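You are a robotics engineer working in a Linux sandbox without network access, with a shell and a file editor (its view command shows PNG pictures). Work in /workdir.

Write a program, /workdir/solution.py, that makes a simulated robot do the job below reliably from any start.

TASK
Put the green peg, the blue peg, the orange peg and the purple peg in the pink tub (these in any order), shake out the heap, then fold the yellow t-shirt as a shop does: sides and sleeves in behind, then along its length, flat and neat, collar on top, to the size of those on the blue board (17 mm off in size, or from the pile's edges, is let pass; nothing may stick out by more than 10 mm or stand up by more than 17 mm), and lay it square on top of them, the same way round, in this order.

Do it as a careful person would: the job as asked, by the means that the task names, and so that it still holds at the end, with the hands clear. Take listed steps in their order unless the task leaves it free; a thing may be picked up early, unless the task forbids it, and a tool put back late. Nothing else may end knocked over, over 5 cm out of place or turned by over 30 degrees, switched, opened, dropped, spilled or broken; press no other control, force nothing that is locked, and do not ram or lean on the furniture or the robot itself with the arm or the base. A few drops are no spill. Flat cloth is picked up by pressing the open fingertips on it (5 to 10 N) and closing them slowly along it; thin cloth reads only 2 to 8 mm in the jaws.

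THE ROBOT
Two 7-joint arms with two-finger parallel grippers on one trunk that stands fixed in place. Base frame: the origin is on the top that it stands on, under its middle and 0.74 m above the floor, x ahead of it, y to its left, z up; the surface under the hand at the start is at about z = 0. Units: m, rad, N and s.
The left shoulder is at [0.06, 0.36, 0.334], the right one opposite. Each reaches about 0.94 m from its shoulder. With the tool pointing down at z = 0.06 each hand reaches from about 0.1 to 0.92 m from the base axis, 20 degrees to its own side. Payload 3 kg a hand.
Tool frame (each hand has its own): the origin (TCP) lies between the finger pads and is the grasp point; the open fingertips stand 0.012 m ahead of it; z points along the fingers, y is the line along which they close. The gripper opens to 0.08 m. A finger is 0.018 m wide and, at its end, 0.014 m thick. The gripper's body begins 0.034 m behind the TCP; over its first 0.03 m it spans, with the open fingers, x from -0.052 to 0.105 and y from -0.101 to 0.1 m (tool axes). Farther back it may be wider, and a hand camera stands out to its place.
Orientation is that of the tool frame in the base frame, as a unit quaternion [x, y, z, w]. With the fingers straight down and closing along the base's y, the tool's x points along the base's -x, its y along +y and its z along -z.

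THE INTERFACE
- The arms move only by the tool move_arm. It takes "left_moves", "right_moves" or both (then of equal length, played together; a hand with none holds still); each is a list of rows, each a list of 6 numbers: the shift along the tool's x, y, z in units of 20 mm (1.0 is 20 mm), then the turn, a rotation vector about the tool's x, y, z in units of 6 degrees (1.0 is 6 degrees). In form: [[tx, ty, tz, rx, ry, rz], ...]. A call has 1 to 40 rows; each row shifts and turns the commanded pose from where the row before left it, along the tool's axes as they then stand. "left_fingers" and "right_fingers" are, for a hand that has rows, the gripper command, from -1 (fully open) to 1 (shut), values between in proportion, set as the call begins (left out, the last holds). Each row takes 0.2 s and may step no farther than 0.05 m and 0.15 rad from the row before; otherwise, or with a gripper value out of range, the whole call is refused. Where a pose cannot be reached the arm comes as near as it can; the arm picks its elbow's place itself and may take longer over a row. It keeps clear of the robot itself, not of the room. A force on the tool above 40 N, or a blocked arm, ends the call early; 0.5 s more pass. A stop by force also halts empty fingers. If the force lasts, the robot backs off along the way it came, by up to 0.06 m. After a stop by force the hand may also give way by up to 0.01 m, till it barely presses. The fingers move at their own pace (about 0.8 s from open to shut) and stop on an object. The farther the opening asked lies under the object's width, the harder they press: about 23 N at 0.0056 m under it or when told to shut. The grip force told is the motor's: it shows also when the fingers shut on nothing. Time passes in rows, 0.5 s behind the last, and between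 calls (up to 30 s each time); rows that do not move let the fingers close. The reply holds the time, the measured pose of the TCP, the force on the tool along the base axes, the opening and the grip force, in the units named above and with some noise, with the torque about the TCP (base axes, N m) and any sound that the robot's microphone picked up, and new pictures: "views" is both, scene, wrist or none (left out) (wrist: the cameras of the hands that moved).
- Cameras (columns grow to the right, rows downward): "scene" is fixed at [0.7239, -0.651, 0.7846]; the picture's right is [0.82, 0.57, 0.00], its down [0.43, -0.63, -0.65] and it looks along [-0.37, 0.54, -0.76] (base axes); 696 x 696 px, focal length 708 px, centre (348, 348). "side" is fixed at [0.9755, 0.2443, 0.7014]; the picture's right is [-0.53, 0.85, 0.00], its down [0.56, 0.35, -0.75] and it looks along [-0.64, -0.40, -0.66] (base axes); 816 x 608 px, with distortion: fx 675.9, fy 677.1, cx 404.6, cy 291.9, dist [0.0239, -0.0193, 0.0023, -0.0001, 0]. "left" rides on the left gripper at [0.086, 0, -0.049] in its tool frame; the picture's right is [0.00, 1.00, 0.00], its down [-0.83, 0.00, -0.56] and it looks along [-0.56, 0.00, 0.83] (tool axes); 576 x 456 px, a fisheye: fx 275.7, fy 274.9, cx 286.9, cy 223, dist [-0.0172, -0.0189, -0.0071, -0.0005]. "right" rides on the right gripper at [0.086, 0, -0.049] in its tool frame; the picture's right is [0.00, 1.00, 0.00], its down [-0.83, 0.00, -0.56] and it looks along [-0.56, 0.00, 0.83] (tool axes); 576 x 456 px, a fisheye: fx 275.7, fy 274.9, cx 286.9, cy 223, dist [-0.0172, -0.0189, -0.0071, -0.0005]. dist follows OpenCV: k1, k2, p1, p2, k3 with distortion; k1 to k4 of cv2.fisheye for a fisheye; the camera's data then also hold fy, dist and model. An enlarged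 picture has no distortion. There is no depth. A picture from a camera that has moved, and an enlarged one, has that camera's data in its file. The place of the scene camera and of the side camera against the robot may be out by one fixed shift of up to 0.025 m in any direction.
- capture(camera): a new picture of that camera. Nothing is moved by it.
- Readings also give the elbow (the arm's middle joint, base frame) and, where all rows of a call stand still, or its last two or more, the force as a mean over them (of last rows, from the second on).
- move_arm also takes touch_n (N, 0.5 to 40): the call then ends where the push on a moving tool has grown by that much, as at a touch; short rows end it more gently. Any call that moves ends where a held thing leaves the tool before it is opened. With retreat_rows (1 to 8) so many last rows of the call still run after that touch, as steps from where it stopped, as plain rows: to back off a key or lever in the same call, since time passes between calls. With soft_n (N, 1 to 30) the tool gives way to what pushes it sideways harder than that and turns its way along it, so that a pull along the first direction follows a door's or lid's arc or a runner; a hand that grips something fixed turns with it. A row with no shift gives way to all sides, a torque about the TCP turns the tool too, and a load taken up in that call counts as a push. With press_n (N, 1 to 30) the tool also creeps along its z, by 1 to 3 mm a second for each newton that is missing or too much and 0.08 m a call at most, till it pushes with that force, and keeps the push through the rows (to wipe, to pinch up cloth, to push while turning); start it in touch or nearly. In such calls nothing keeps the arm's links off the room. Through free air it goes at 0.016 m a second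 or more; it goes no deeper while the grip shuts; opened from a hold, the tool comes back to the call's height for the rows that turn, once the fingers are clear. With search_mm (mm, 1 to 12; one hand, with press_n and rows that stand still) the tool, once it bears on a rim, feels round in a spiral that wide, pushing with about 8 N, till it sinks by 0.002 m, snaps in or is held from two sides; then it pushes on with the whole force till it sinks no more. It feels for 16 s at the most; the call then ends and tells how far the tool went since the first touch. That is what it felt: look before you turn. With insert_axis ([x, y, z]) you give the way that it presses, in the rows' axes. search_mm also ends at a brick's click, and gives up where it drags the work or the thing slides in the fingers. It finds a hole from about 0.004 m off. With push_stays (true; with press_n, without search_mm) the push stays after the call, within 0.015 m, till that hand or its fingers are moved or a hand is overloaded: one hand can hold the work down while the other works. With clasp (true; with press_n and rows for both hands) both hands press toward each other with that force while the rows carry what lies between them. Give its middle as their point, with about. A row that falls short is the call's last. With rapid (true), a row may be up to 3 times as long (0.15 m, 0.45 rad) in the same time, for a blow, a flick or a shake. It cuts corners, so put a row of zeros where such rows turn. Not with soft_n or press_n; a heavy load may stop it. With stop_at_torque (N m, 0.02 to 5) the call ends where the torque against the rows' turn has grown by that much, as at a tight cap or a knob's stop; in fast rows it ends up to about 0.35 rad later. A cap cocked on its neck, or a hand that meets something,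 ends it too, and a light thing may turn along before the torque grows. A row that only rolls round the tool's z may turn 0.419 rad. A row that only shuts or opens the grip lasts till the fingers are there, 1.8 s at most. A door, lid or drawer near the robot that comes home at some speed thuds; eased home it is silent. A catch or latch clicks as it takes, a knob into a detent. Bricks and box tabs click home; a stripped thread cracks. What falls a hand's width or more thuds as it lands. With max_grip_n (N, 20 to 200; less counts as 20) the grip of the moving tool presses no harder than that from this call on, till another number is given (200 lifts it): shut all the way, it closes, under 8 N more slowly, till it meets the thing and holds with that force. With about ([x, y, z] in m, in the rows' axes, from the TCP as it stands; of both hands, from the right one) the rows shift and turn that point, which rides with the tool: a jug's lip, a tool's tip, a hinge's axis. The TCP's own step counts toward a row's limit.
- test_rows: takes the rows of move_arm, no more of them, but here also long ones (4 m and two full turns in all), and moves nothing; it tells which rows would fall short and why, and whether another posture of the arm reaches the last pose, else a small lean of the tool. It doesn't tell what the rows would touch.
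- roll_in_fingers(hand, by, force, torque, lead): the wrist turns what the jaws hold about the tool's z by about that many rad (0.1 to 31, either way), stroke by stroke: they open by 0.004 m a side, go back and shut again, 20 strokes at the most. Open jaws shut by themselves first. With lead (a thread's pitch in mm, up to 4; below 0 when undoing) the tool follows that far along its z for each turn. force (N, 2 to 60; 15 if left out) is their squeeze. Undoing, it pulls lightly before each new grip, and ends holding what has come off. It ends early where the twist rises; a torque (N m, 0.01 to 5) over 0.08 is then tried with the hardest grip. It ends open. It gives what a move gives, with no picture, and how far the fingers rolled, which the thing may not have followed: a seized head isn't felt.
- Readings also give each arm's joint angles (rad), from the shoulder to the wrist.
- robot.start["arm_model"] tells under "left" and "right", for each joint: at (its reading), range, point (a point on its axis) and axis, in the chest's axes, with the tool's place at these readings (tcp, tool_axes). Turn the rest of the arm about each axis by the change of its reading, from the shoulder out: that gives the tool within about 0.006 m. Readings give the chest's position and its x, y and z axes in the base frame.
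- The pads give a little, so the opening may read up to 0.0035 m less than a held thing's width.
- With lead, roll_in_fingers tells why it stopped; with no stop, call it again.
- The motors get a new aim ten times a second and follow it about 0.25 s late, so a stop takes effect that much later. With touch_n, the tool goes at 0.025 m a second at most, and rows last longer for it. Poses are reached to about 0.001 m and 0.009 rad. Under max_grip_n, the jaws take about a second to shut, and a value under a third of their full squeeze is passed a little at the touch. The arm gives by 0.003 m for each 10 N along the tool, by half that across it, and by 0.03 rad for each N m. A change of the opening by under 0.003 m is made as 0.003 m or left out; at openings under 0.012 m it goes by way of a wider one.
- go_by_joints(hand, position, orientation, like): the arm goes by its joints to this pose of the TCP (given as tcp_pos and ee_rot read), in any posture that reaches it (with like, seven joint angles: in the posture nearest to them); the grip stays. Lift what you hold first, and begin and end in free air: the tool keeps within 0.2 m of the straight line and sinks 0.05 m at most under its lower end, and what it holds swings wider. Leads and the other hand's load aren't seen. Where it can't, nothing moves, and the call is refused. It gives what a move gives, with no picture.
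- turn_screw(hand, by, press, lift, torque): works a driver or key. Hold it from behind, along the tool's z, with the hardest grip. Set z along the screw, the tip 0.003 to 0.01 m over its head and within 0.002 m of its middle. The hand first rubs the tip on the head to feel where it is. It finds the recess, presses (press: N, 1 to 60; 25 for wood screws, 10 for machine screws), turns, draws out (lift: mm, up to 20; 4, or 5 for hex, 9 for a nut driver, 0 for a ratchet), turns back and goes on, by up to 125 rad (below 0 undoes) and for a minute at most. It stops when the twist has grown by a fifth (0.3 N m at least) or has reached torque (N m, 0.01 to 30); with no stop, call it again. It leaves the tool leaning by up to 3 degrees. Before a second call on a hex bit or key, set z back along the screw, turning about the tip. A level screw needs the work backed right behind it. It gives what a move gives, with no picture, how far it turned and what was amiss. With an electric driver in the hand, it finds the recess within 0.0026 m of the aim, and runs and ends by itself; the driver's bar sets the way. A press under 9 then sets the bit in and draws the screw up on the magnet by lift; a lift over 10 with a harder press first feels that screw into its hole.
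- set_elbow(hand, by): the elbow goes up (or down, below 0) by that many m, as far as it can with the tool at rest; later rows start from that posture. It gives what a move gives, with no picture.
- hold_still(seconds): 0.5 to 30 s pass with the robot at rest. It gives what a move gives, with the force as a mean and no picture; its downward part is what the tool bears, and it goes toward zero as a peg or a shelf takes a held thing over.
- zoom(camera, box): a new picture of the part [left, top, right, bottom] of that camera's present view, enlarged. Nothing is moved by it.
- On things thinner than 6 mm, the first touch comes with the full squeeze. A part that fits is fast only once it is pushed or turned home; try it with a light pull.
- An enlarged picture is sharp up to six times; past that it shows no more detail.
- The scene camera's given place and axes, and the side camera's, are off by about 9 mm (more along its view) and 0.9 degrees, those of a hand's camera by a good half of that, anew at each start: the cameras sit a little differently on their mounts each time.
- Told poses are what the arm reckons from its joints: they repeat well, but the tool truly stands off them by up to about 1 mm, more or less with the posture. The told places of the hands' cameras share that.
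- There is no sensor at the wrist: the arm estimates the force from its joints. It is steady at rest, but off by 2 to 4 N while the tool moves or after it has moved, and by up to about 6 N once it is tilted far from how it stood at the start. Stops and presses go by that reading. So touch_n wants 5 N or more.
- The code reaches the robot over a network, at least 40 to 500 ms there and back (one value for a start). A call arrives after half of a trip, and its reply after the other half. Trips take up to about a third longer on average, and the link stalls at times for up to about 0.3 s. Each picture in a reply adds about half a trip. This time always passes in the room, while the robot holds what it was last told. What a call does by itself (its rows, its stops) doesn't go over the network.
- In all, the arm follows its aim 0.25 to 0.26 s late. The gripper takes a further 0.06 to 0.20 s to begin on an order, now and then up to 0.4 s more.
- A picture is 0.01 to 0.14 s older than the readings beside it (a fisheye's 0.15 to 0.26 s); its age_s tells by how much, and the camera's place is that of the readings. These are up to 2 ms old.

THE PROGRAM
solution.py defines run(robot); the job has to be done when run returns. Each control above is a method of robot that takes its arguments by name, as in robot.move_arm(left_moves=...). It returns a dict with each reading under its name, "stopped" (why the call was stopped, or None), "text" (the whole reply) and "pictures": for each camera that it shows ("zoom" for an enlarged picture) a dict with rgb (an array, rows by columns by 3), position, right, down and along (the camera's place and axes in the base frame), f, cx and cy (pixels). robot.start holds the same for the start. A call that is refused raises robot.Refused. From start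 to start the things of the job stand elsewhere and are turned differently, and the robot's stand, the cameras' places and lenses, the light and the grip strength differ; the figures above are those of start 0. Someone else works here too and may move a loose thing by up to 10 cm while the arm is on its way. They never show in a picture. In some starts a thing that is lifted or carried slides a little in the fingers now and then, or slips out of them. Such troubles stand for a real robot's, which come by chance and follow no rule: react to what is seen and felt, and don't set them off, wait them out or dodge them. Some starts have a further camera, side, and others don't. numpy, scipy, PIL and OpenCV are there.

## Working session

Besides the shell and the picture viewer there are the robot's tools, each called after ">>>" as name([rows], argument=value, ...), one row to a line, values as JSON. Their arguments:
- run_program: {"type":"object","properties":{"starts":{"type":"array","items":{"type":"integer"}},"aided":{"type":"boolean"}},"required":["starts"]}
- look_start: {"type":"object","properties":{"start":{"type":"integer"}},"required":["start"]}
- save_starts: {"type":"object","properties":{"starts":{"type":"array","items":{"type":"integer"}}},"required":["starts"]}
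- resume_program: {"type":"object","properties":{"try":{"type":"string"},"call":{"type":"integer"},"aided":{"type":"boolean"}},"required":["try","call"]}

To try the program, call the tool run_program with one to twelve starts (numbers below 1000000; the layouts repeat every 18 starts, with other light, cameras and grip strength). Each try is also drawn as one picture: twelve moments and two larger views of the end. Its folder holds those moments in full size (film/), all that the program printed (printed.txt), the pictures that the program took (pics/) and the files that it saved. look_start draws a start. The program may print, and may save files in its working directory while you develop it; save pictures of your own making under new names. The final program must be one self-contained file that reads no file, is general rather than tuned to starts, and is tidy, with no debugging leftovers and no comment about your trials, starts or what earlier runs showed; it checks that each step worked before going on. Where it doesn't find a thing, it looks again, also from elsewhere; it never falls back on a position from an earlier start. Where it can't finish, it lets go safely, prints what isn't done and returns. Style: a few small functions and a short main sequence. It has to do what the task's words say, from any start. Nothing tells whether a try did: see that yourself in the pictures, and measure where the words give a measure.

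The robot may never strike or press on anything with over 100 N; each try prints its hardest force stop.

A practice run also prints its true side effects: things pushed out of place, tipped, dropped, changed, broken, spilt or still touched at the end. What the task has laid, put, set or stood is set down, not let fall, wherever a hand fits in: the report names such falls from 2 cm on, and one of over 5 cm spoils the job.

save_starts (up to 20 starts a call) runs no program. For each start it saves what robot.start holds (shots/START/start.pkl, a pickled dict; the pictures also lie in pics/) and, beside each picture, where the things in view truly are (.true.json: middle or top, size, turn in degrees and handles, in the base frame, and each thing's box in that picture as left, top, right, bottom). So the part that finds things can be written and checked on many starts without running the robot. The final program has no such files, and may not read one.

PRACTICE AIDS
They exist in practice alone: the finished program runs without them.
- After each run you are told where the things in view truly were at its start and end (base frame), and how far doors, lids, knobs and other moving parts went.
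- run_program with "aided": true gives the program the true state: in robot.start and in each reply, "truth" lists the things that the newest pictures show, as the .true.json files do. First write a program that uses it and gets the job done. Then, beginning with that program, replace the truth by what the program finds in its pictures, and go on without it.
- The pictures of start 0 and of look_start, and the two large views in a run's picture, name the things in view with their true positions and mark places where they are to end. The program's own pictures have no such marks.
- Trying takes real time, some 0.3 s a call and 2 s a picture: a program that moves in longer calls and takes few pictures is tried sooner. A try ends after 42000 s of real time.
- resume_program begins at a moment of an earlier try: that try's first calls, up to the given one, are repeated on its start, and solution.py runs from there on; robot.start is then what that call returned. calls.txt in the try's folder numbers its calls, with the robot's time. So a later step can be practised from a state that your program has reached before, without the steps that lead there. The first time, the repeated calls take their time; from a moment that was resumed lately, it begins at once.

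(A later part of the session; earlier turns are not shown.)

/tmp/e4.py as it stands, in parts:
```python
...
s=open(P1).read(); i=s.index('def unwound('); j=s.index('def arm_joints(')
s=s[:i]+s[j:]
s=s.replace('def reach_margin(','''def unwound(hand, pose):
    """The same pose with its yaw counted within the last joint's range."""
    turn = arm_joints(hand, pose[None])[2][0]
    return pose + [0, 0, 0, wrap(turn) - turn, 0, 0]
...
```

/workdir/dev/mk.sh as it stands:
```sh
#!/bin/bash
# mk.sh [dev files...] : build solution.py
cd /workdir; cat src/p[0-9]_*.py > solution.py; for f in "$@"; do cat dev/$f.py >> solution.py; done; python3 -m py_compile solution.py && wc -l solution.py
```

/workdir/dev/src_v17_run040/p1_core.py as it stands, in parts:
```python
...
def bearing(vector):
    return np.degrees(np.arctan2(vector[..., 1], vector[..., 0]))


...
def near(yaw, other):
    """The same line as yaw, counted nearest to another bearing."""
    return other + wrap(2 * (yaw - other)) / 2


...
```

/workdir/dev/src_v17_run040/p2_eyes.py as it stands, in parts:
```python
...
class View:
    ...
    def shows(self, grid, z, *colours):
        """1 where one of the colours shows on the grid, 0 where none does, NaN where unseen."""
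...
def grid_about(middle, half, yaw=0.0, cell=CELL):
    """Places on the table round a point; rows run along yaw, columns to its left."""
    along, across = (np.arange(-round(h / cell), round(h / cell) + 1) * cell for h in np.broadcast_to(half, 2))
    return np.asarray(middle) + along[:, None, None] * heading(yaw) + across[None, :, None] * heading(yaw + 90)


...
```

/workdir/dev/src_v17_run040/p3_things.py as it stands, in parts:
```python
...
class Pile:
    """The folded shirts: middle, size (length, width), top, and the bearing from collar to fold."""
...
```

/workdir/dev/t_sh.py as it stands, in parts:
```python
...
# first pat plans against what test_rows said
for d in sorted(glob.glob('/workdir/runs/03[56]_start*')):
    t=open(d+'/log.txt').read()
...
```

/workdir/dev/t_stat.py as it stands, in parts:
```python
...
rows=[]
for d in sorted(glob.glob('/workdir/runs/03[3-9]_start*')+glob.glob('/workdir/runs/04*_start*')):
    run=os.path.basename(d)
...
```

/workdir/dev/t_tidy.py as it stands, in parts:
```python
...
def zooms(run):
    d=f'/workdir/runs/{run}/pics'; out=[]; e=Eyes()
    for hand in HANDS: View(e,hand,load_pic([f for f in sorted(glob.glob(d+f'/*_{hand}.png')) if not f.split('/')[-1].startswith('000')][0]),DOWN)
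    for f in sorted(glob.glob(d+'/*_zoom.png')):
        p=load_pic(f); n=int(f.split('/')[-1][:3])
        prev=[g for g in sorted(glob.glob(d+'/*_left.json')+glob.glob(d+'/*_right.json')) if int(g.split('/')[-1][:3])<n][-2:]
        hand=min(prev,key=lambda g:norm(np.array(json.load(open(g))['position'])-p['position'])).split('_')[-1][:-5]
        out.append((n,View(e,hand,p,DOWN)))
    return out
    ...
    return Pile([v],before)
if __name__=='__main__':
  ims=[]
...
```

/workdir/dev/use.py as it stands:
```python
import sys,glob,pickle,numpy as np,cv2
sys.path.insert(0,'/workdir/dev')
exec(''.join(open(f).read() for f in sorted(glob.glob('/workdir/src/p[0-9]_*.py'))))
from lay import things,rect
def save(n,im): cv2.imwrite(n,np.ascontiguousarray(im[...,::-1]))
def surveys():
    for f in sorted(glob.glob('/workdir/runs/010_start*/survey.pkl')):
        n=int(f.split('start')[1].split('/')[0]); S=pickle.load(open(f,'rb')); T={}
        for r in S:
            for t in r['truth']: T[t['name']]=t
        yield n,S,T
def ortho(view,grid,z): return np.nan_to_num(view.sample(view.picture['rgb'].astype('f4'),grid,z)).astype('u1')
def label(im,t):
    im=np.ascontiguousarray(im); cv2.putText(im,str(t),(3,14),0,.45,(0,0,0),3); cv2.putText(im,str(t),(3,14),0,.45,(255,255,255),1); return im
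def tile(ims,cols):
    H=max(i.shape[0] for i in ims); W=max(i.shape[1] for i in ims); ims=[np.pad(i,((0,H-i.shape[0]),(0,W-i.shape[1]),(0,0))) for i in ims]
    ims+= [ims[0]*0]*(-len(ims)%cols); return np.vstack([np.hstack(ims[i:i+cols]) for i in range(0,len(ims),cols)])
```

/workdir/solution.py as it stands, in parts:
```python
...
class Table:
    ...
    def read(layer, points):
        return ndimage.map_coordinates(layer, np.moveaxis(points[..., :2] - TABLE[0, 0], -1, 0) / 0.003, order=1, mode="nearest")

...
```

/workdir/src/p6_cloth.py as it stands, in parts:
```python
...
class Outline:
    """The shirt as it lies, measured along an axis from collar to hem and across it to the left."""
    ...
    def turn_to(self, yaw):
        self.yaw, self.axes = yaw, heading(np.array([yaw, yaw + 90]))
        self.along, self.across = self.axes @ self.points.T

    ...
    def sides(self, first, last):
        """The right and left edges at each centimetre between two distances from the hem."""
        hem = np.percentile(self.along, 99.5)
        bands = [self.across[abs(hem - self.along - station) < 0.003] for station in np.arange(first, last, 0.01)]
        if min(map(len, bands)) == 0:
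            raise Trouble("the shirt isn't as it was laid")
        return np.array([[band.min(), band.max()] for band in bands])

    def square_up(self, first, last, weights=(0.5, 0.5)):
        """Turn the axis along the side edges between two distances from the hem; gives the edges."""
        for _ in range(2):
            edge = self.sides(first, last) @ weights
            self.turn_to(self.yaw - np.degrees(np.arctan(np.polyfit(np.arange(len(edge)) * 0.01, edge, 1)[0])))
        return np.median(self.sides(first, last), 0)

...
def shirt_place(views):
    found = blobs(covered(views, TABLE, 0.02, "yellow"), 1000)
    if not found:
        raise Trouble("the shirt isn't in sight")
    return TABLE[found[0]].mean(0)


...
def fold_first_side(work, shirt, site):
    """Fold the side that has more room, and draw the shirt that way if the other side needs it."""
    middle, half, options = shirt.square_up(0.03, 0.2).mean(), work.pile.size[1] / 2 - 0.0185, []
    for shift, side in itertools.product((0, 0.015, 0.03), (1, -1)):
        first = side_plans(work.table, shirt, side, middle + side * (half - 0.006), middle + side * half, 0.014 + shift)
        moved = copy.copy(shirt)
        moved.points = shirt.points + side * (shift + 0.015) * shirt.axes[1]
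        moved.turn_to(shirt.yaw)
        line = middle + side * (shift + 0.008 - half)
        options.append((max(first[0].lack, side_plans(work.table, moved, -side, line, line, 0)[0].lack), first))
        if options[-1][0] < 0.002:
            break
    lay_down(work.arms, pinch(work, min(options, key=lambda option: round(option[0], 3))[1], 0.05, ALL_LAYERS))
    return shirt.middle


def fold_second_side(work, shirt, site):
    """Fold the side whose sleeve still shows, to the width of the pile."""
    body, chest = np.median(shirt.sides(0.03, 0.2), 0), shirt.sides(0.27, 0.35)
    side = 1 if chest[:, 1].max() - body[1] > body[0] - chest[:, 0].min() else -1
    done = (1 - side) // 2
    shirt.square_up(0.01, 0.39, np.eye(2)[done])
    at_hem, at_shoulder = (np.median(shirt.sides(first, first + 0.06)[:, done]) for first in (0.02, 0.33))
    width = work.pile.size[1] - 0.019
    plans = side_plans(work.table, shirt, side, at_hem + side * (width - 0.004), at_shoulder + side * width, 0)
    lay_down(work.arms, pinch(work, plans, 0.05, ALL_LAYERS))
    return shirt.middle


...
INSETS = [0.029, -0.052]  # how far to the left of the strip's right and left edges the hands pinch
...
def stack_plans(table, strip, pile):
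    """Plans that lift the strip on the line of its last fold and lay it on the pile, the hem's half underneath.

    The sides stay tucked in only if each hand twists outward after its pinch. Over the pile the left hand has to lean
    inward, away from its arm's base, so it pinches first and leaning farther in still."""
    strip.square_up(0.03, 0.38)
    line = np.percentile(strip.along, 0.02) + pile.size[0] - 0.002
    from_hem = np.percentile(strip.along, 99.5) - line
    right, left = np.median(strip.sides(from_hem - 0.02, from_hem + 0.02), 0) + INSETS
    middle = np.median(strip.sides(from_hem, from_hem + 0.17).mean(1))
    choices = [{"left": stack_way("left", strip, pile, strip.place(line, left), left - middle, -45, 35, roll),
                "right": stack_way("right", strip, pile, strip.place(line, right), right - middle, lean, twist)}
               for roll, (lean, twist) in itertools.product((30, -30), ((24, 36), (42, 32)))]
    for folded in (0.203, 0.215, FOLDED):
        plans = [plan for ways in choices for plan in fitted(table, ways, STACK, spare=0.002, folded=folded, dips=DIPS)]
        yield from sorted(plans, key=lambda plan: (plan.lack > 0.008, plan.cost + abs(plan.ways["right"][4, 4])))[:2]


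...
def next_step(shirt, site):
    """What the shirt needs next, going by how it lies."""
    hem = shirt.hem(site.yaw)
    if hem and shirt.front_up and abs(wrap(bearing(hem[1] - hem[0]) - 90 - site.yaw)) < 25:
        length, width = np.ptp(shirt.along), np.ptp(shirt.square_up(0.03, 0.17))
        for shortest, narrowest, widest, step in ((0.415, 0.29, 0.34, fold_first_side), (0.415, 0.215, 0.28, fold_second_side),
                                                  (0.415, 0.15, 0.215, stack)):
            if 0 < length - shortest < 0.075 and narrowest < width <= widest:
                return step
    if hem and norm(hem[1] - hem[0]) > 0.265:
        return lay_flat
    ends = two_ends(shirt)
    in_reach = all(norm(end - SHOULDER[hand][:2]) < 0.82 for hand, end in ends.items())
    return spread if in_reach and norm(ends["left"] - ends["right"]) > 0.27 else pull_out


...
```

View /workdir/dev/v/a.jpg

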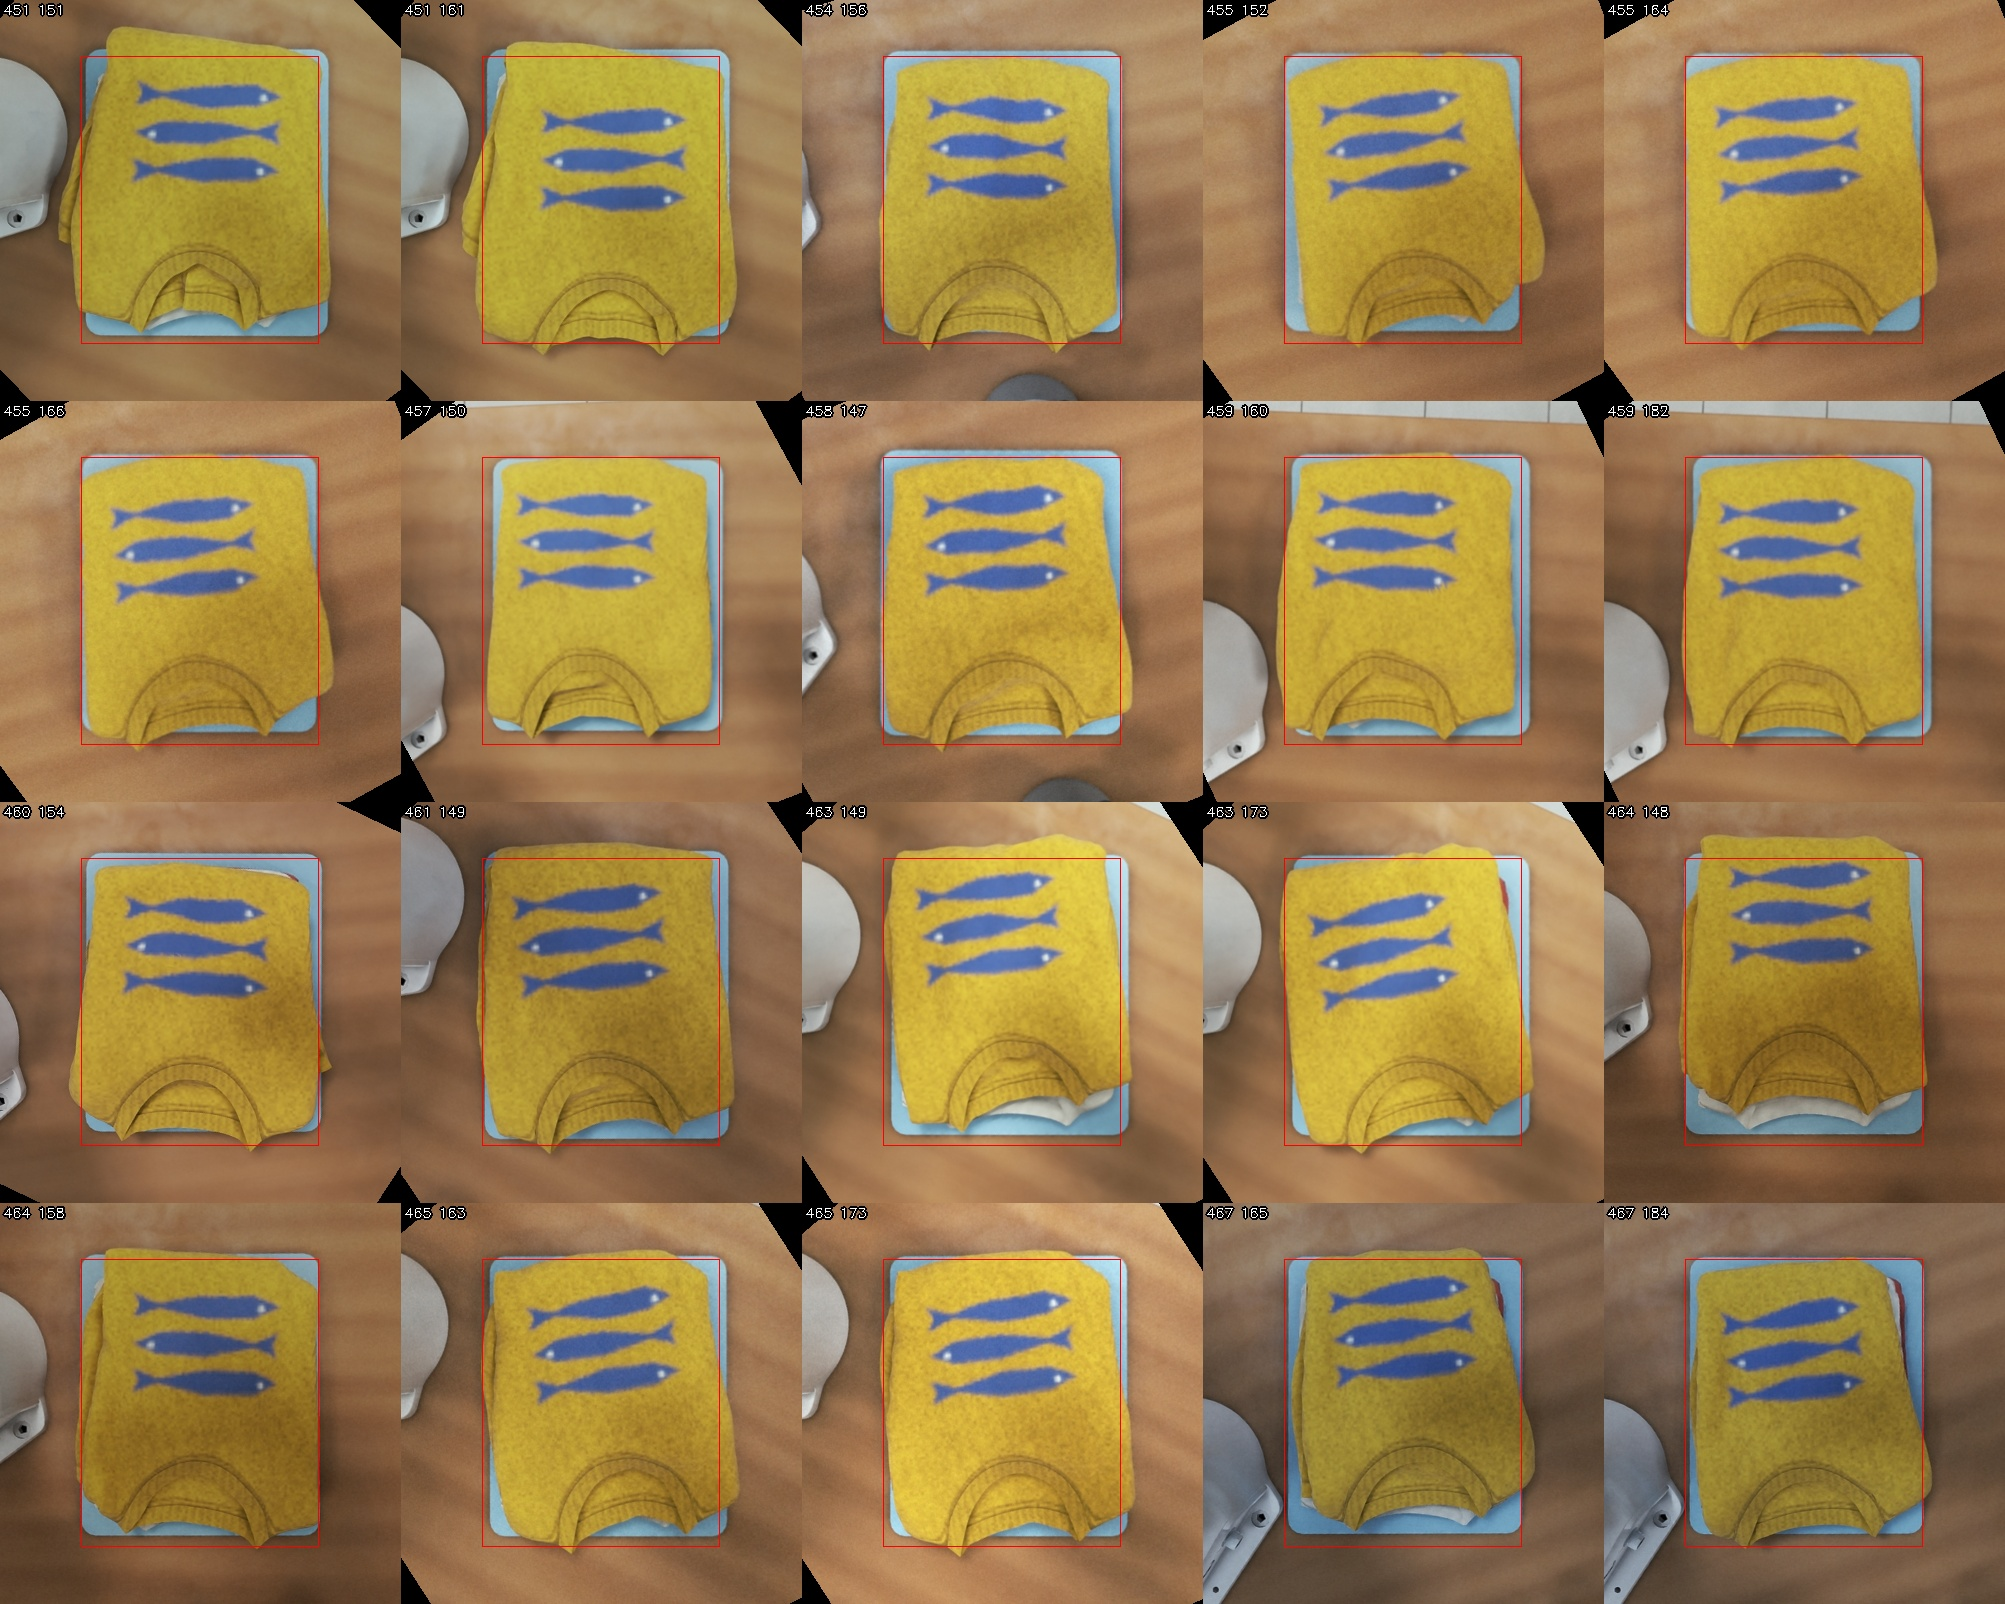

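```bash
cd /workdir/dev; export OMP_NUM_THREADS=1; cat > t_w.py <<'E'
from t_tidy import *
from multiprocessing import Pool
def one(run):
  try:
    zs=zooms(run); pile=None; last=0
    for i,(n,v) in enumerate(zs):
        if abs(v.picture['position'][2]-0.42)<0.01:
            try: q=Pile([v],pile)
            except Exception: continue
            y=v.shows(grid_about(q.middle,0.05),0.06,'yellow')
            if np.nanmean(y)<0.3: pile,last=q,i
            else: break
    v=[v for n,v in zs[:last] if v.picture['position'][2]>0.47][-1]
    mid=shirt_place([v]); o=Outline(v,mid,45); yaw=near(bearing(np.linalg.eigh(np.cov(o.points.T))[1][:,1]),40); o.turn_to(yaw); o.square_up(0.03,0.38)
    W=[np.ptp(np.median(o.sides(a,b),0))*1000 for a,b in((0.01,0.05),(0.03,0.17),(0.2,0.25),(0.33,0.39))]
    v=zs[last+1][1]; c,y=pile.middle,pile.yaw; f=Outline(v,c,y,0.068); a,b=f.along-f.axes[0]@c,f.across-f.axes[1]@c
    a=a-a.min()-0.1145
    e=lambda u0,u1:(b[(a>u0)&(a<u1)].min()*1000,b[(a>u0)&(a<u1)].max()*1000)
    return run,np.r_[W,e(-0.1,-0.06),e(-0.06,0.0),e(0.06,0.09),np.ptp(b)*1000,np.ptp(a)*1000,pile.size[1]*1000]
  except Exception as x: return run,repr(x)
if __name__=='__main__':
    runs=[d.split('/')[-1] for d in sorted(glob.glob('/workdir/runs/03[56]_start*')+glob.glob('/workdir/runs/04*_start*'))]
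    R=[]
    for run,r in Pool(8).map(one,runs):
        if isinstance(r,str): print(run,r); continue
        print(run[:3],run[-3:],'L%-2d'%(int(run[-3:])%18),'strip hem %3d body %3d mid %3d sh %3d | sh %4d %4d hem %4d %4d fold %4d %4d | W %3d L %3d pile %3d'%tuple(r)); R.append(r)
    R=np.array(R); R=R[(R[:,10]<225)&(R[:,10]>170)]; print(R.mean(0).round(),R.std(0).round(1))
    for i in range(4): print(i,[np.polyfit(R[:,i],t,1)[0].round(2) for t in (R[:,5]-R[:,4],R[:,7]-R[:,6],R[:,9]-R[:,8],R[:,10])],np.corrcoef(R[:,i],R[:,10])[0,1].round(2))
E
time timeout 100 python t_w.py
```

```text
035_start343 ValueError('zero-size array to reduction operation minimum which has no identity')
035 344 L2  strip hem 175 body 170 mid 168 sh 171 | sh  -98   99 hem  -98  100 fold  -86   86 | W 198 L 218 pile 188
035_start347 IndexError('list index out of range')
035 352 L10 strip hem 174 body 172 mid 172 sh 175 | sh  -98  100 hem  -95  100 fold  -80   94 | W 198 L 228 pile 188
035 355 L13 strip hem 168 body 168 mid 168 sh 174 | sh  -96   84 hem  -96   88 fold  -84   88 | W 184 L 232 pile 188
035_start356 ValueError('zero-size array to reduction operation minimum which has no identity')
035 357 L15 strip hem 168 body 164 mid 166 sh 166 | sh  -92   86 hem  -92   90 fold  -78   88 | W 182 L 232 pile 186
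035 358 L16 strip hem 173 body 165 mid 164 sh 169 | sh  -98   84 hem  -98   86 fold  -78   84 | W 184 L 244 pile 188
035 359 L17 strip hem 172 body 172 mid 172 sh 170 | sh  -82   96 hem  -86  102 fold  -84   88 | W 188 L 228 pile 192
035 381 L3  strip hem 176 body 170 mid 167 sh 177 | sh  -94   92 hem  -94   92 fold  -74   84 | W 186 L 224 pile 186
035 386 L8  strip hem 170 body 165 mid 164 sh 167 | sh  -98   82 hem  -98   84 fold  -82   80 | W 182 L 220 pile 186
035 389 L11 strip hem 170 body 168 mid 169 sh 169 | sh -106   80 hem -106   86 fold  -86   91 | W 198 L 232 pile 190
036 396 L0  strip hem 171 body 164 mid 164 sh 170 | sh  -72  110 hem  -74  110 fold  -82   82 | W 192 L 210 pile 189
036_start397 IndexError('list index out of range')
036 400 L4  strip hem 174 body 169 mid 170 sh 177 | sh  -98   96 hem  -98   96 fold  -80   86 | W 194 L 224 pile 188
036 401 L5  strip hem 180 body 180 mid 184 sh 183 | sh  -90  101 hem  -94  104 fold  -92   97 | W 198 L 230 pile 191
036 402 L6  strip hem 169 body 163 mid 165 sh 166 | sh -102  104 hem -102  102 fold  -88   83 | W 206 L 230 pile 185
036 403 L7  strip hem 169 body 164 mid 166 sh 177 | sh -104   82 hem -104   84 fold  -90   80 | W 188 L 240 pile 192
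036 405 L9  strip hem 175 body 174 mid 174 sh 175 | sh  -90   88 hem  -90   88 fold  -88   84 | W 178 L 224 pile 188
036 408 L12 strip hem 166 body 163 mid 162 sh 167 | sh -102   78 hem -100   84 fold  -78   80 | W 186 L 226 pile 184
036_start410 IndexError('list index out of range')
036 415 L1  strip hem 169 body 164 mid 167 sh 172 | sh  -94   88 hem  -94   92 fold  -82   86 | W 186 L 238 pile 192
036 419 L5  strip hem 197 body 175 mid 171 sh 178 | sh  -87  104 hem  -87  108 fold  -82   88 | W 196 L 228 pile 190
036 428 L14 strip hem 170 body 171 mid 163 sh 170 | sh  -88  106 hem  -88  104 fold  -80   92 | W 194 L 214 pile 184
040 432 L0  strip hem 170 body 169 mid 170 sh 166 | sh  -90   99 hem  -90  104 fold  -86   86 | W 194 L 226 pile 188
040 433 L1  strip hem 174 body 173 mid 169 sh 171 | sh -106   86 hem -104   91 fold  -86   92 | W 200 L 232 pile 186
040 434 L2  strip hem 172 body 170 mid 171 sh 172 | sh  -94   97 hem  -94   98 fold  -84   90 | W 192 L 232 pile 188
040 435 L3  strip hem 177 body 174 mid 173 sh 178 | sh  -98   97 hem  -98  102 fold  -78   94 | W 200 L 228 pile 186
040 437 L5  strip hem 179 body 182 mid 177 sh 165 | sh  -84   94 hem  -96   92 fold  -82   88 | W 192 L 224 pile 188
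040 438 L6  strip hem 169 body 166 mid 166 sh 168 | sh -104   88 hem -104   88 fold  -84   82 | W 192 L 230 pile 188
040 440 L8  strip hem 170 body 170 mid 169 sh 171 | sh  -90   88 hem  -92   94 fold  -82   80 | W 186 L 224 pile 186
040 443 L11 strip hem 169 body 166 mid 170 sh 173 | sh  -98   86 hem  -98   92 fold  -80   84 | W 190 L 236 pile 184
040 444 L12 strip hem 164 body 163 mid 159 sh 166 | sh  -86   96 hem  -87   94 fold  -74   86 | W 184 L 232 pile 187
040 445 L13 strip hem 178 body 171 mid 167 sh 173 | sh -108   88 hem -106   98 fold  -90   88 | W 206 L 226 pile 188
040 446 L14 strip hem 174 body 169 mid 164 sh 169 | sh  -94   92 hem  -94   94 fold  -82   86 | W 188 L 226 pile 184
040 448 L16 strip hem 174 body 171 mid 173 sh 170 | sh  -90  100 hem  -90   98 fold  -73   94 | W 190 L 218 pile 188
041 451 L1  strip hem 174 body 173 mid 172 sh 173 | sh -102  100 hem -102  112 fold  -94   84 | W 214 L 240 pile 192
041 454 L4  strip hem 170 body 170 mid 170 sh 170 | sh  -90   96 hem  -88   98 fold  -82   88 | W 188 L 232 pile 190
041 455 L5  strip hem 181 body 180 mid 178 sh 181 | sh -104   79 hem -112   83 fold  -86   90 | W 202 L 234 pile 186
041 457 L7  strip hem 170 body 166 mid 163 sh 167 | sh  -86   90 hem  -86   90 fold  -82   78 | W 176 L 222 pile 182
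041 458 L8  strip hem 174 body 170 mid 170 sh 169 | sh -102   92 hem -102   94 fold  -78   86 | W 196 L 231 pile 190
041 459 L9  strip hem 177 body 174 mid 169 sh 180 | sh  -88   98 hem  -88  100 fold  -84   86 | W 188 L 228 pile 188
041 460 L10 strip hem 181 body 176 mid 176 sh 173 | sh  -92  102 hem -104  102 fold  -86   84 | W 206 L 228 pile 186
041 461 L11 strip hem 169 body 169 mid 171 sh 177 | sh -104   90 hem -104  100 fold  -90   94 | W 204 L 244 pile 193
041 463 L13 strip hem 174 body 172 mid 171 sh 175 | sh -102   82 hem -100   88 fold  -85   90 | W 196 L 232 pile 188
041 464 L14 strip hem 167 body 165 mid 167 sh 172 | sh  -98   98 hem  -94  100 fold  -82   84 | W 198 L 220 pile 190
041 465 L15 strip hem 176 body 173 mid 171 sh 172 | sh -108   79 hem -108   90 fold  -86   91 | W 202 L 240 pile 188
041 467 L17 strip hem 167 body 161 mid 158 sh 163 | sh -102   82 hem -104   88 fold  -74   76 | W 192 L 222 pile 186
[173. 170. 169. 172. -96.  92. -96.  95. -83.  87. 193. 229. 188.] [5.5 4.8 4.9 4.7 7.7 8.2 7.3 7.3 4.8 4.8 8.1 7.3 2.6]
0 [np.float64(0.31), np.float64(0.52), np.float64(0.48), np.float64(0.52)] 0.35
1 [np.float64(0.21), np.float64(0.57), np.float64(0.9), np.float64(0.62)] 0.37
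2 [np.float64(0.25), np.float64(0.58), np.float64(1.02), np.float64(0.62)] 0.38
3 [np.float64(0.38), np.float64(0.5), np.float64(0.84), np.float64(0.49)] 0.28
real	0m16.960s
user	0m29.774s
sys	0m3.103s
```

```bash
cd /workdir; cp -r src dev/src_v17_run041; python - <<'E'
f='/workdir/src/p6_cloth.py'; s=open(f).read()
def rep(a,b):
    global s
    assert s.count(a)==1,(a,s.count(a)); s=s.replace(a,b)
rep("middle + side * (half - 0.006), middle + side * half, 0.014 + shift)","middle + side * (half - 0.0095), middle + side * half, 0.014 + shift)")
rep("at_hem + side * (width - 0.004)","at_hem + side * (width - 0.011)")
rep('''"""Fold the side whose sleeve still shows, to the width of the pile."""''','''"""Fold the side whose sleeve still shows, to the width of the pile; the hem narrower, so that its corners stay hidden."""''')
rep("(0.415, 0.15, 0.215, stack)","(0.415, 0.14, 0.215, stack)")
rep("""from_hem + 0.02), 0) + INSETS
""","""from_hem + 0.02), 0) + INSETS
    right = min(right, left - 0.08)  # room for both hands
""")
open(f,'w').write(s)
E
bash dev/mk.sh; diff dev/solution_041.py solution.py; cat dev/dry.py | head -40
```

```text
1436 solution.py
1192c1192
<         first = side_plans(work.table, shirt, side, middle + side * (half - 0.006), middle + side * half, 0.014 + shift)
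---
>         first = side_plans(work.table, shirt, side, middle + side * (half - 0.0095), middle + side * half, 0.014 + shift)
1205c1205
<     """Fold the side whose sleeve still shows, to the width of the pile."""
---
>     """Fold the side whose sleeve still shows, to the width of the pile; the hem narrower, so that its corners stay hidden."""
1212c1212
<     plans = side_plans(work.table, shirt, side, at_hem + side * (width - 0.004), at_shoulder + side * width, 0)
---
>     plans = side_plans(work.table, shirt, side, at_hem + side * (width - 0.011), at_shoulder + side * width, 0)
1252a1253
>     right = min(right, left - 0.08)  # room for both hands
1388c1389
<                                                   (0.415, 0.15, 0.215, stack)):
---
>                                                   (0.415, 0.14, 0.215, stack)):
import use,time,traceback
K={}
from use import *
class Robot:
    class Refused(Exception): pass
    def __init__(s,start): s.start=s.r=dict(start); s.n=0; s.t=0
    def move_arm(s,**k):
        s.n+=1; r=s.r=dict(s.r); r['text']=''; r['stopped']='touch' if 'touch_n' in k else None; m=3 if k.get('rapid') else 1
        L=[len(k[h+'_moves']) for h in HANDS if h+'_moves' in k]; assert len(set(L))==1 and 1<=L[0]<=40,L
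        for h in HANDS:
            p,R=np.array(r[h+'_tcp_pos']),Rotation.from_quat(r[h+'_ee_rot']); bad=None
            for i,row in enumerate(k.get(h+'_moves',[])[:(2 if 'touch_n' in k and len(L)==2 else 40)]):
                t,w=np.array(row[:3])*0.02,np.radians(np.array(row[3:])*6)
                assert norm(t)<=0.05*m and norm(w)<=0.15*m,('step',s.n,h,i,t,w)
                p=p+R.apply(t); R=R*Rotation.from_rotvec(w); q=unwound(h,np.r_[p,(R*DOWN.inv()).as_euler('ZYX',degrees=True)])[None]
                mm=[reach_margin(h,q)[0]+0.008,body_margin(q)[0]+0.005,s.work.table.headroom(q)[0]+0.002]
                if min(mm)<0 and (bad is None or min(mm)<bad[0]): bad=(round(min(mm),3),['reach','body','head'][int(np.argmin(mm))],i,q[0].round(2).tolist())
            if bad: print('   !!',s.n,[f.name for f in traceback.extract_stack()][-5:-2],h,bad)
            r[h+'_tcp_pos']=p; r[h+'_ee_rot']=R.as_quat(); r[h+'_elbow']=[0,0,1]
            if h+'_fingers' in k: r[h+'_finger_gap']=max(0.004,0.04*(1-k[h+'_fingers'])); r[h+'_grip_force']=30*(k[h+'_fingers']==1)
        s.t+=0.2*L[0]+0.8; return r
    def test_rows(s,**k):
        assert all(len(v)<=40 and norm(np.array(v)[:,:3]).sum()*0.02<4 for v in k.values()); return {'text':''}
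    def go_by_joints(s,**k): raise s.Refused()
    def zoom(s,**k): return {'pictures':{'zoom':s.r['pictures']['left']}}
def poly(P,origin,yaw):
    P=np.array(P); g=grid_about([0,0],0.5,0); m=np.zeros(g.shape[:2],'u1')
    cv2.fillPoly(m,[((P-g[0,0])/CELL)[:,::-1].round().astype('i4')],1); return origin+g[m>0]@heading(np.array([yaw,yaw+90]))
sym=lambda H:H+[(a,-c) for a,c in H[::-1]]
half=[(0,.156),(-.26,.156),(-.27,.2),(-.33,.2),(-.39,.125),(-.446,.055)]; cut=[(0,.092),(-.42,.092),(-.446,.055)]
only=[int(a) for a in sys.argv[1:] if a.isdigit()]; verbose='v' in sys.argv
for a in sys.argv[1:]:
    if '=' in a: K[a.split('=')[0]]=eval(a.split('=')[1])
plan=Work.approach; look=Work.look; cs=choose_site; PileReal=Pile
for n,S,T in surveys():
    if only and n%18 not in only: continue
    rb=Robot(S[-1]); w=rb.work=Work(rb); V=[w.eyes.view(r,h) for r in S for h in HANDS]; st=dict(k=-1,t=time.time())
    def best_view(middle): g=grid_about(middle,0.15,0,0.01); return min(V,key=lambda v:np.isnan(v.shows(g,0,'table')).mean()*5+norm(v.mount()[0][:2]-middle))
    def lk(s,middle,*a): look(s,middle,*a); return best_view(middle)
    def site(t): st['site']=cs(t); return st['site']
```

```bash
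cd /workdir/dev; export OMP_NUM_THREADS=1; (timeout 150 python dry.py 1 > /tmp/d1.txt 2>&1 & timeout 150 python dry.py 11 > /tmp/d11.txt 2>&1 & wait); tail -8 /tmp/d1.txt /tmp/d11.txt 2>/dev/null || (tail -n 8 /tmp/d1.txt; tail -n 8 /tmp/d11.txt); cd /workdir; bash dev/mk.sh; wc -l solution.py; python -c "import solution; print('ok')"
```

```text
1 
   fold_shirt #1 lack 0.002 cost 58 t 7.2 {'l': [(-45, 44, 0), (-45, -25, 0), (-45, 10, 15)], 'r': [(-45, 44, 0), (-45, 43, 0), (-45, 74, 0)]}
   !! 57 ['stack', 'lay_down', 'follow'] left (np.float64(-0.015), 'reach', 21, [0.17, 0.29, 0.12, -22.63, 41.86, -12.98])
   !! 59 ['ready', 'go', 'travel'] right (np.float64(-0.028), 'reach', 20, [0.31, 0.26, 0.16, 12.04, 48.17, -15.5])
   calls 63 time 211
11 
   fold_shirt #1 lack 0.002 cost 29 t 6.9 {'l': [(-40, 44, 0), (-40, -20, 0), (-40, 10, 15)], 'r': [(140, -24, 0), (140, -24, 0), (140, -60, 0)]}
   !! 57 ['stack', 'lay_down', 'follow'] left (np.float64(-0.016), 'reach', 9, [0.18, 0.25, 0.13, -25.66, 31.53, 15.91])
   !! 58 ['stack', 'lay_down', 'follow'] left (np.float64(-0.015), 'reach', 9, [0.22, 0.35, 0.17, -17.57, 22.53, -35.14])
   !! 59 ['ready', 'go', 'travel'] left (np.float64(-0.015), 'reach', 0, [0.22, 0.35, 0.17, -17.57, 22.53, -35.14])
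   calls 62 time 201
1436 solution.py
1436 solution.py
ok
```

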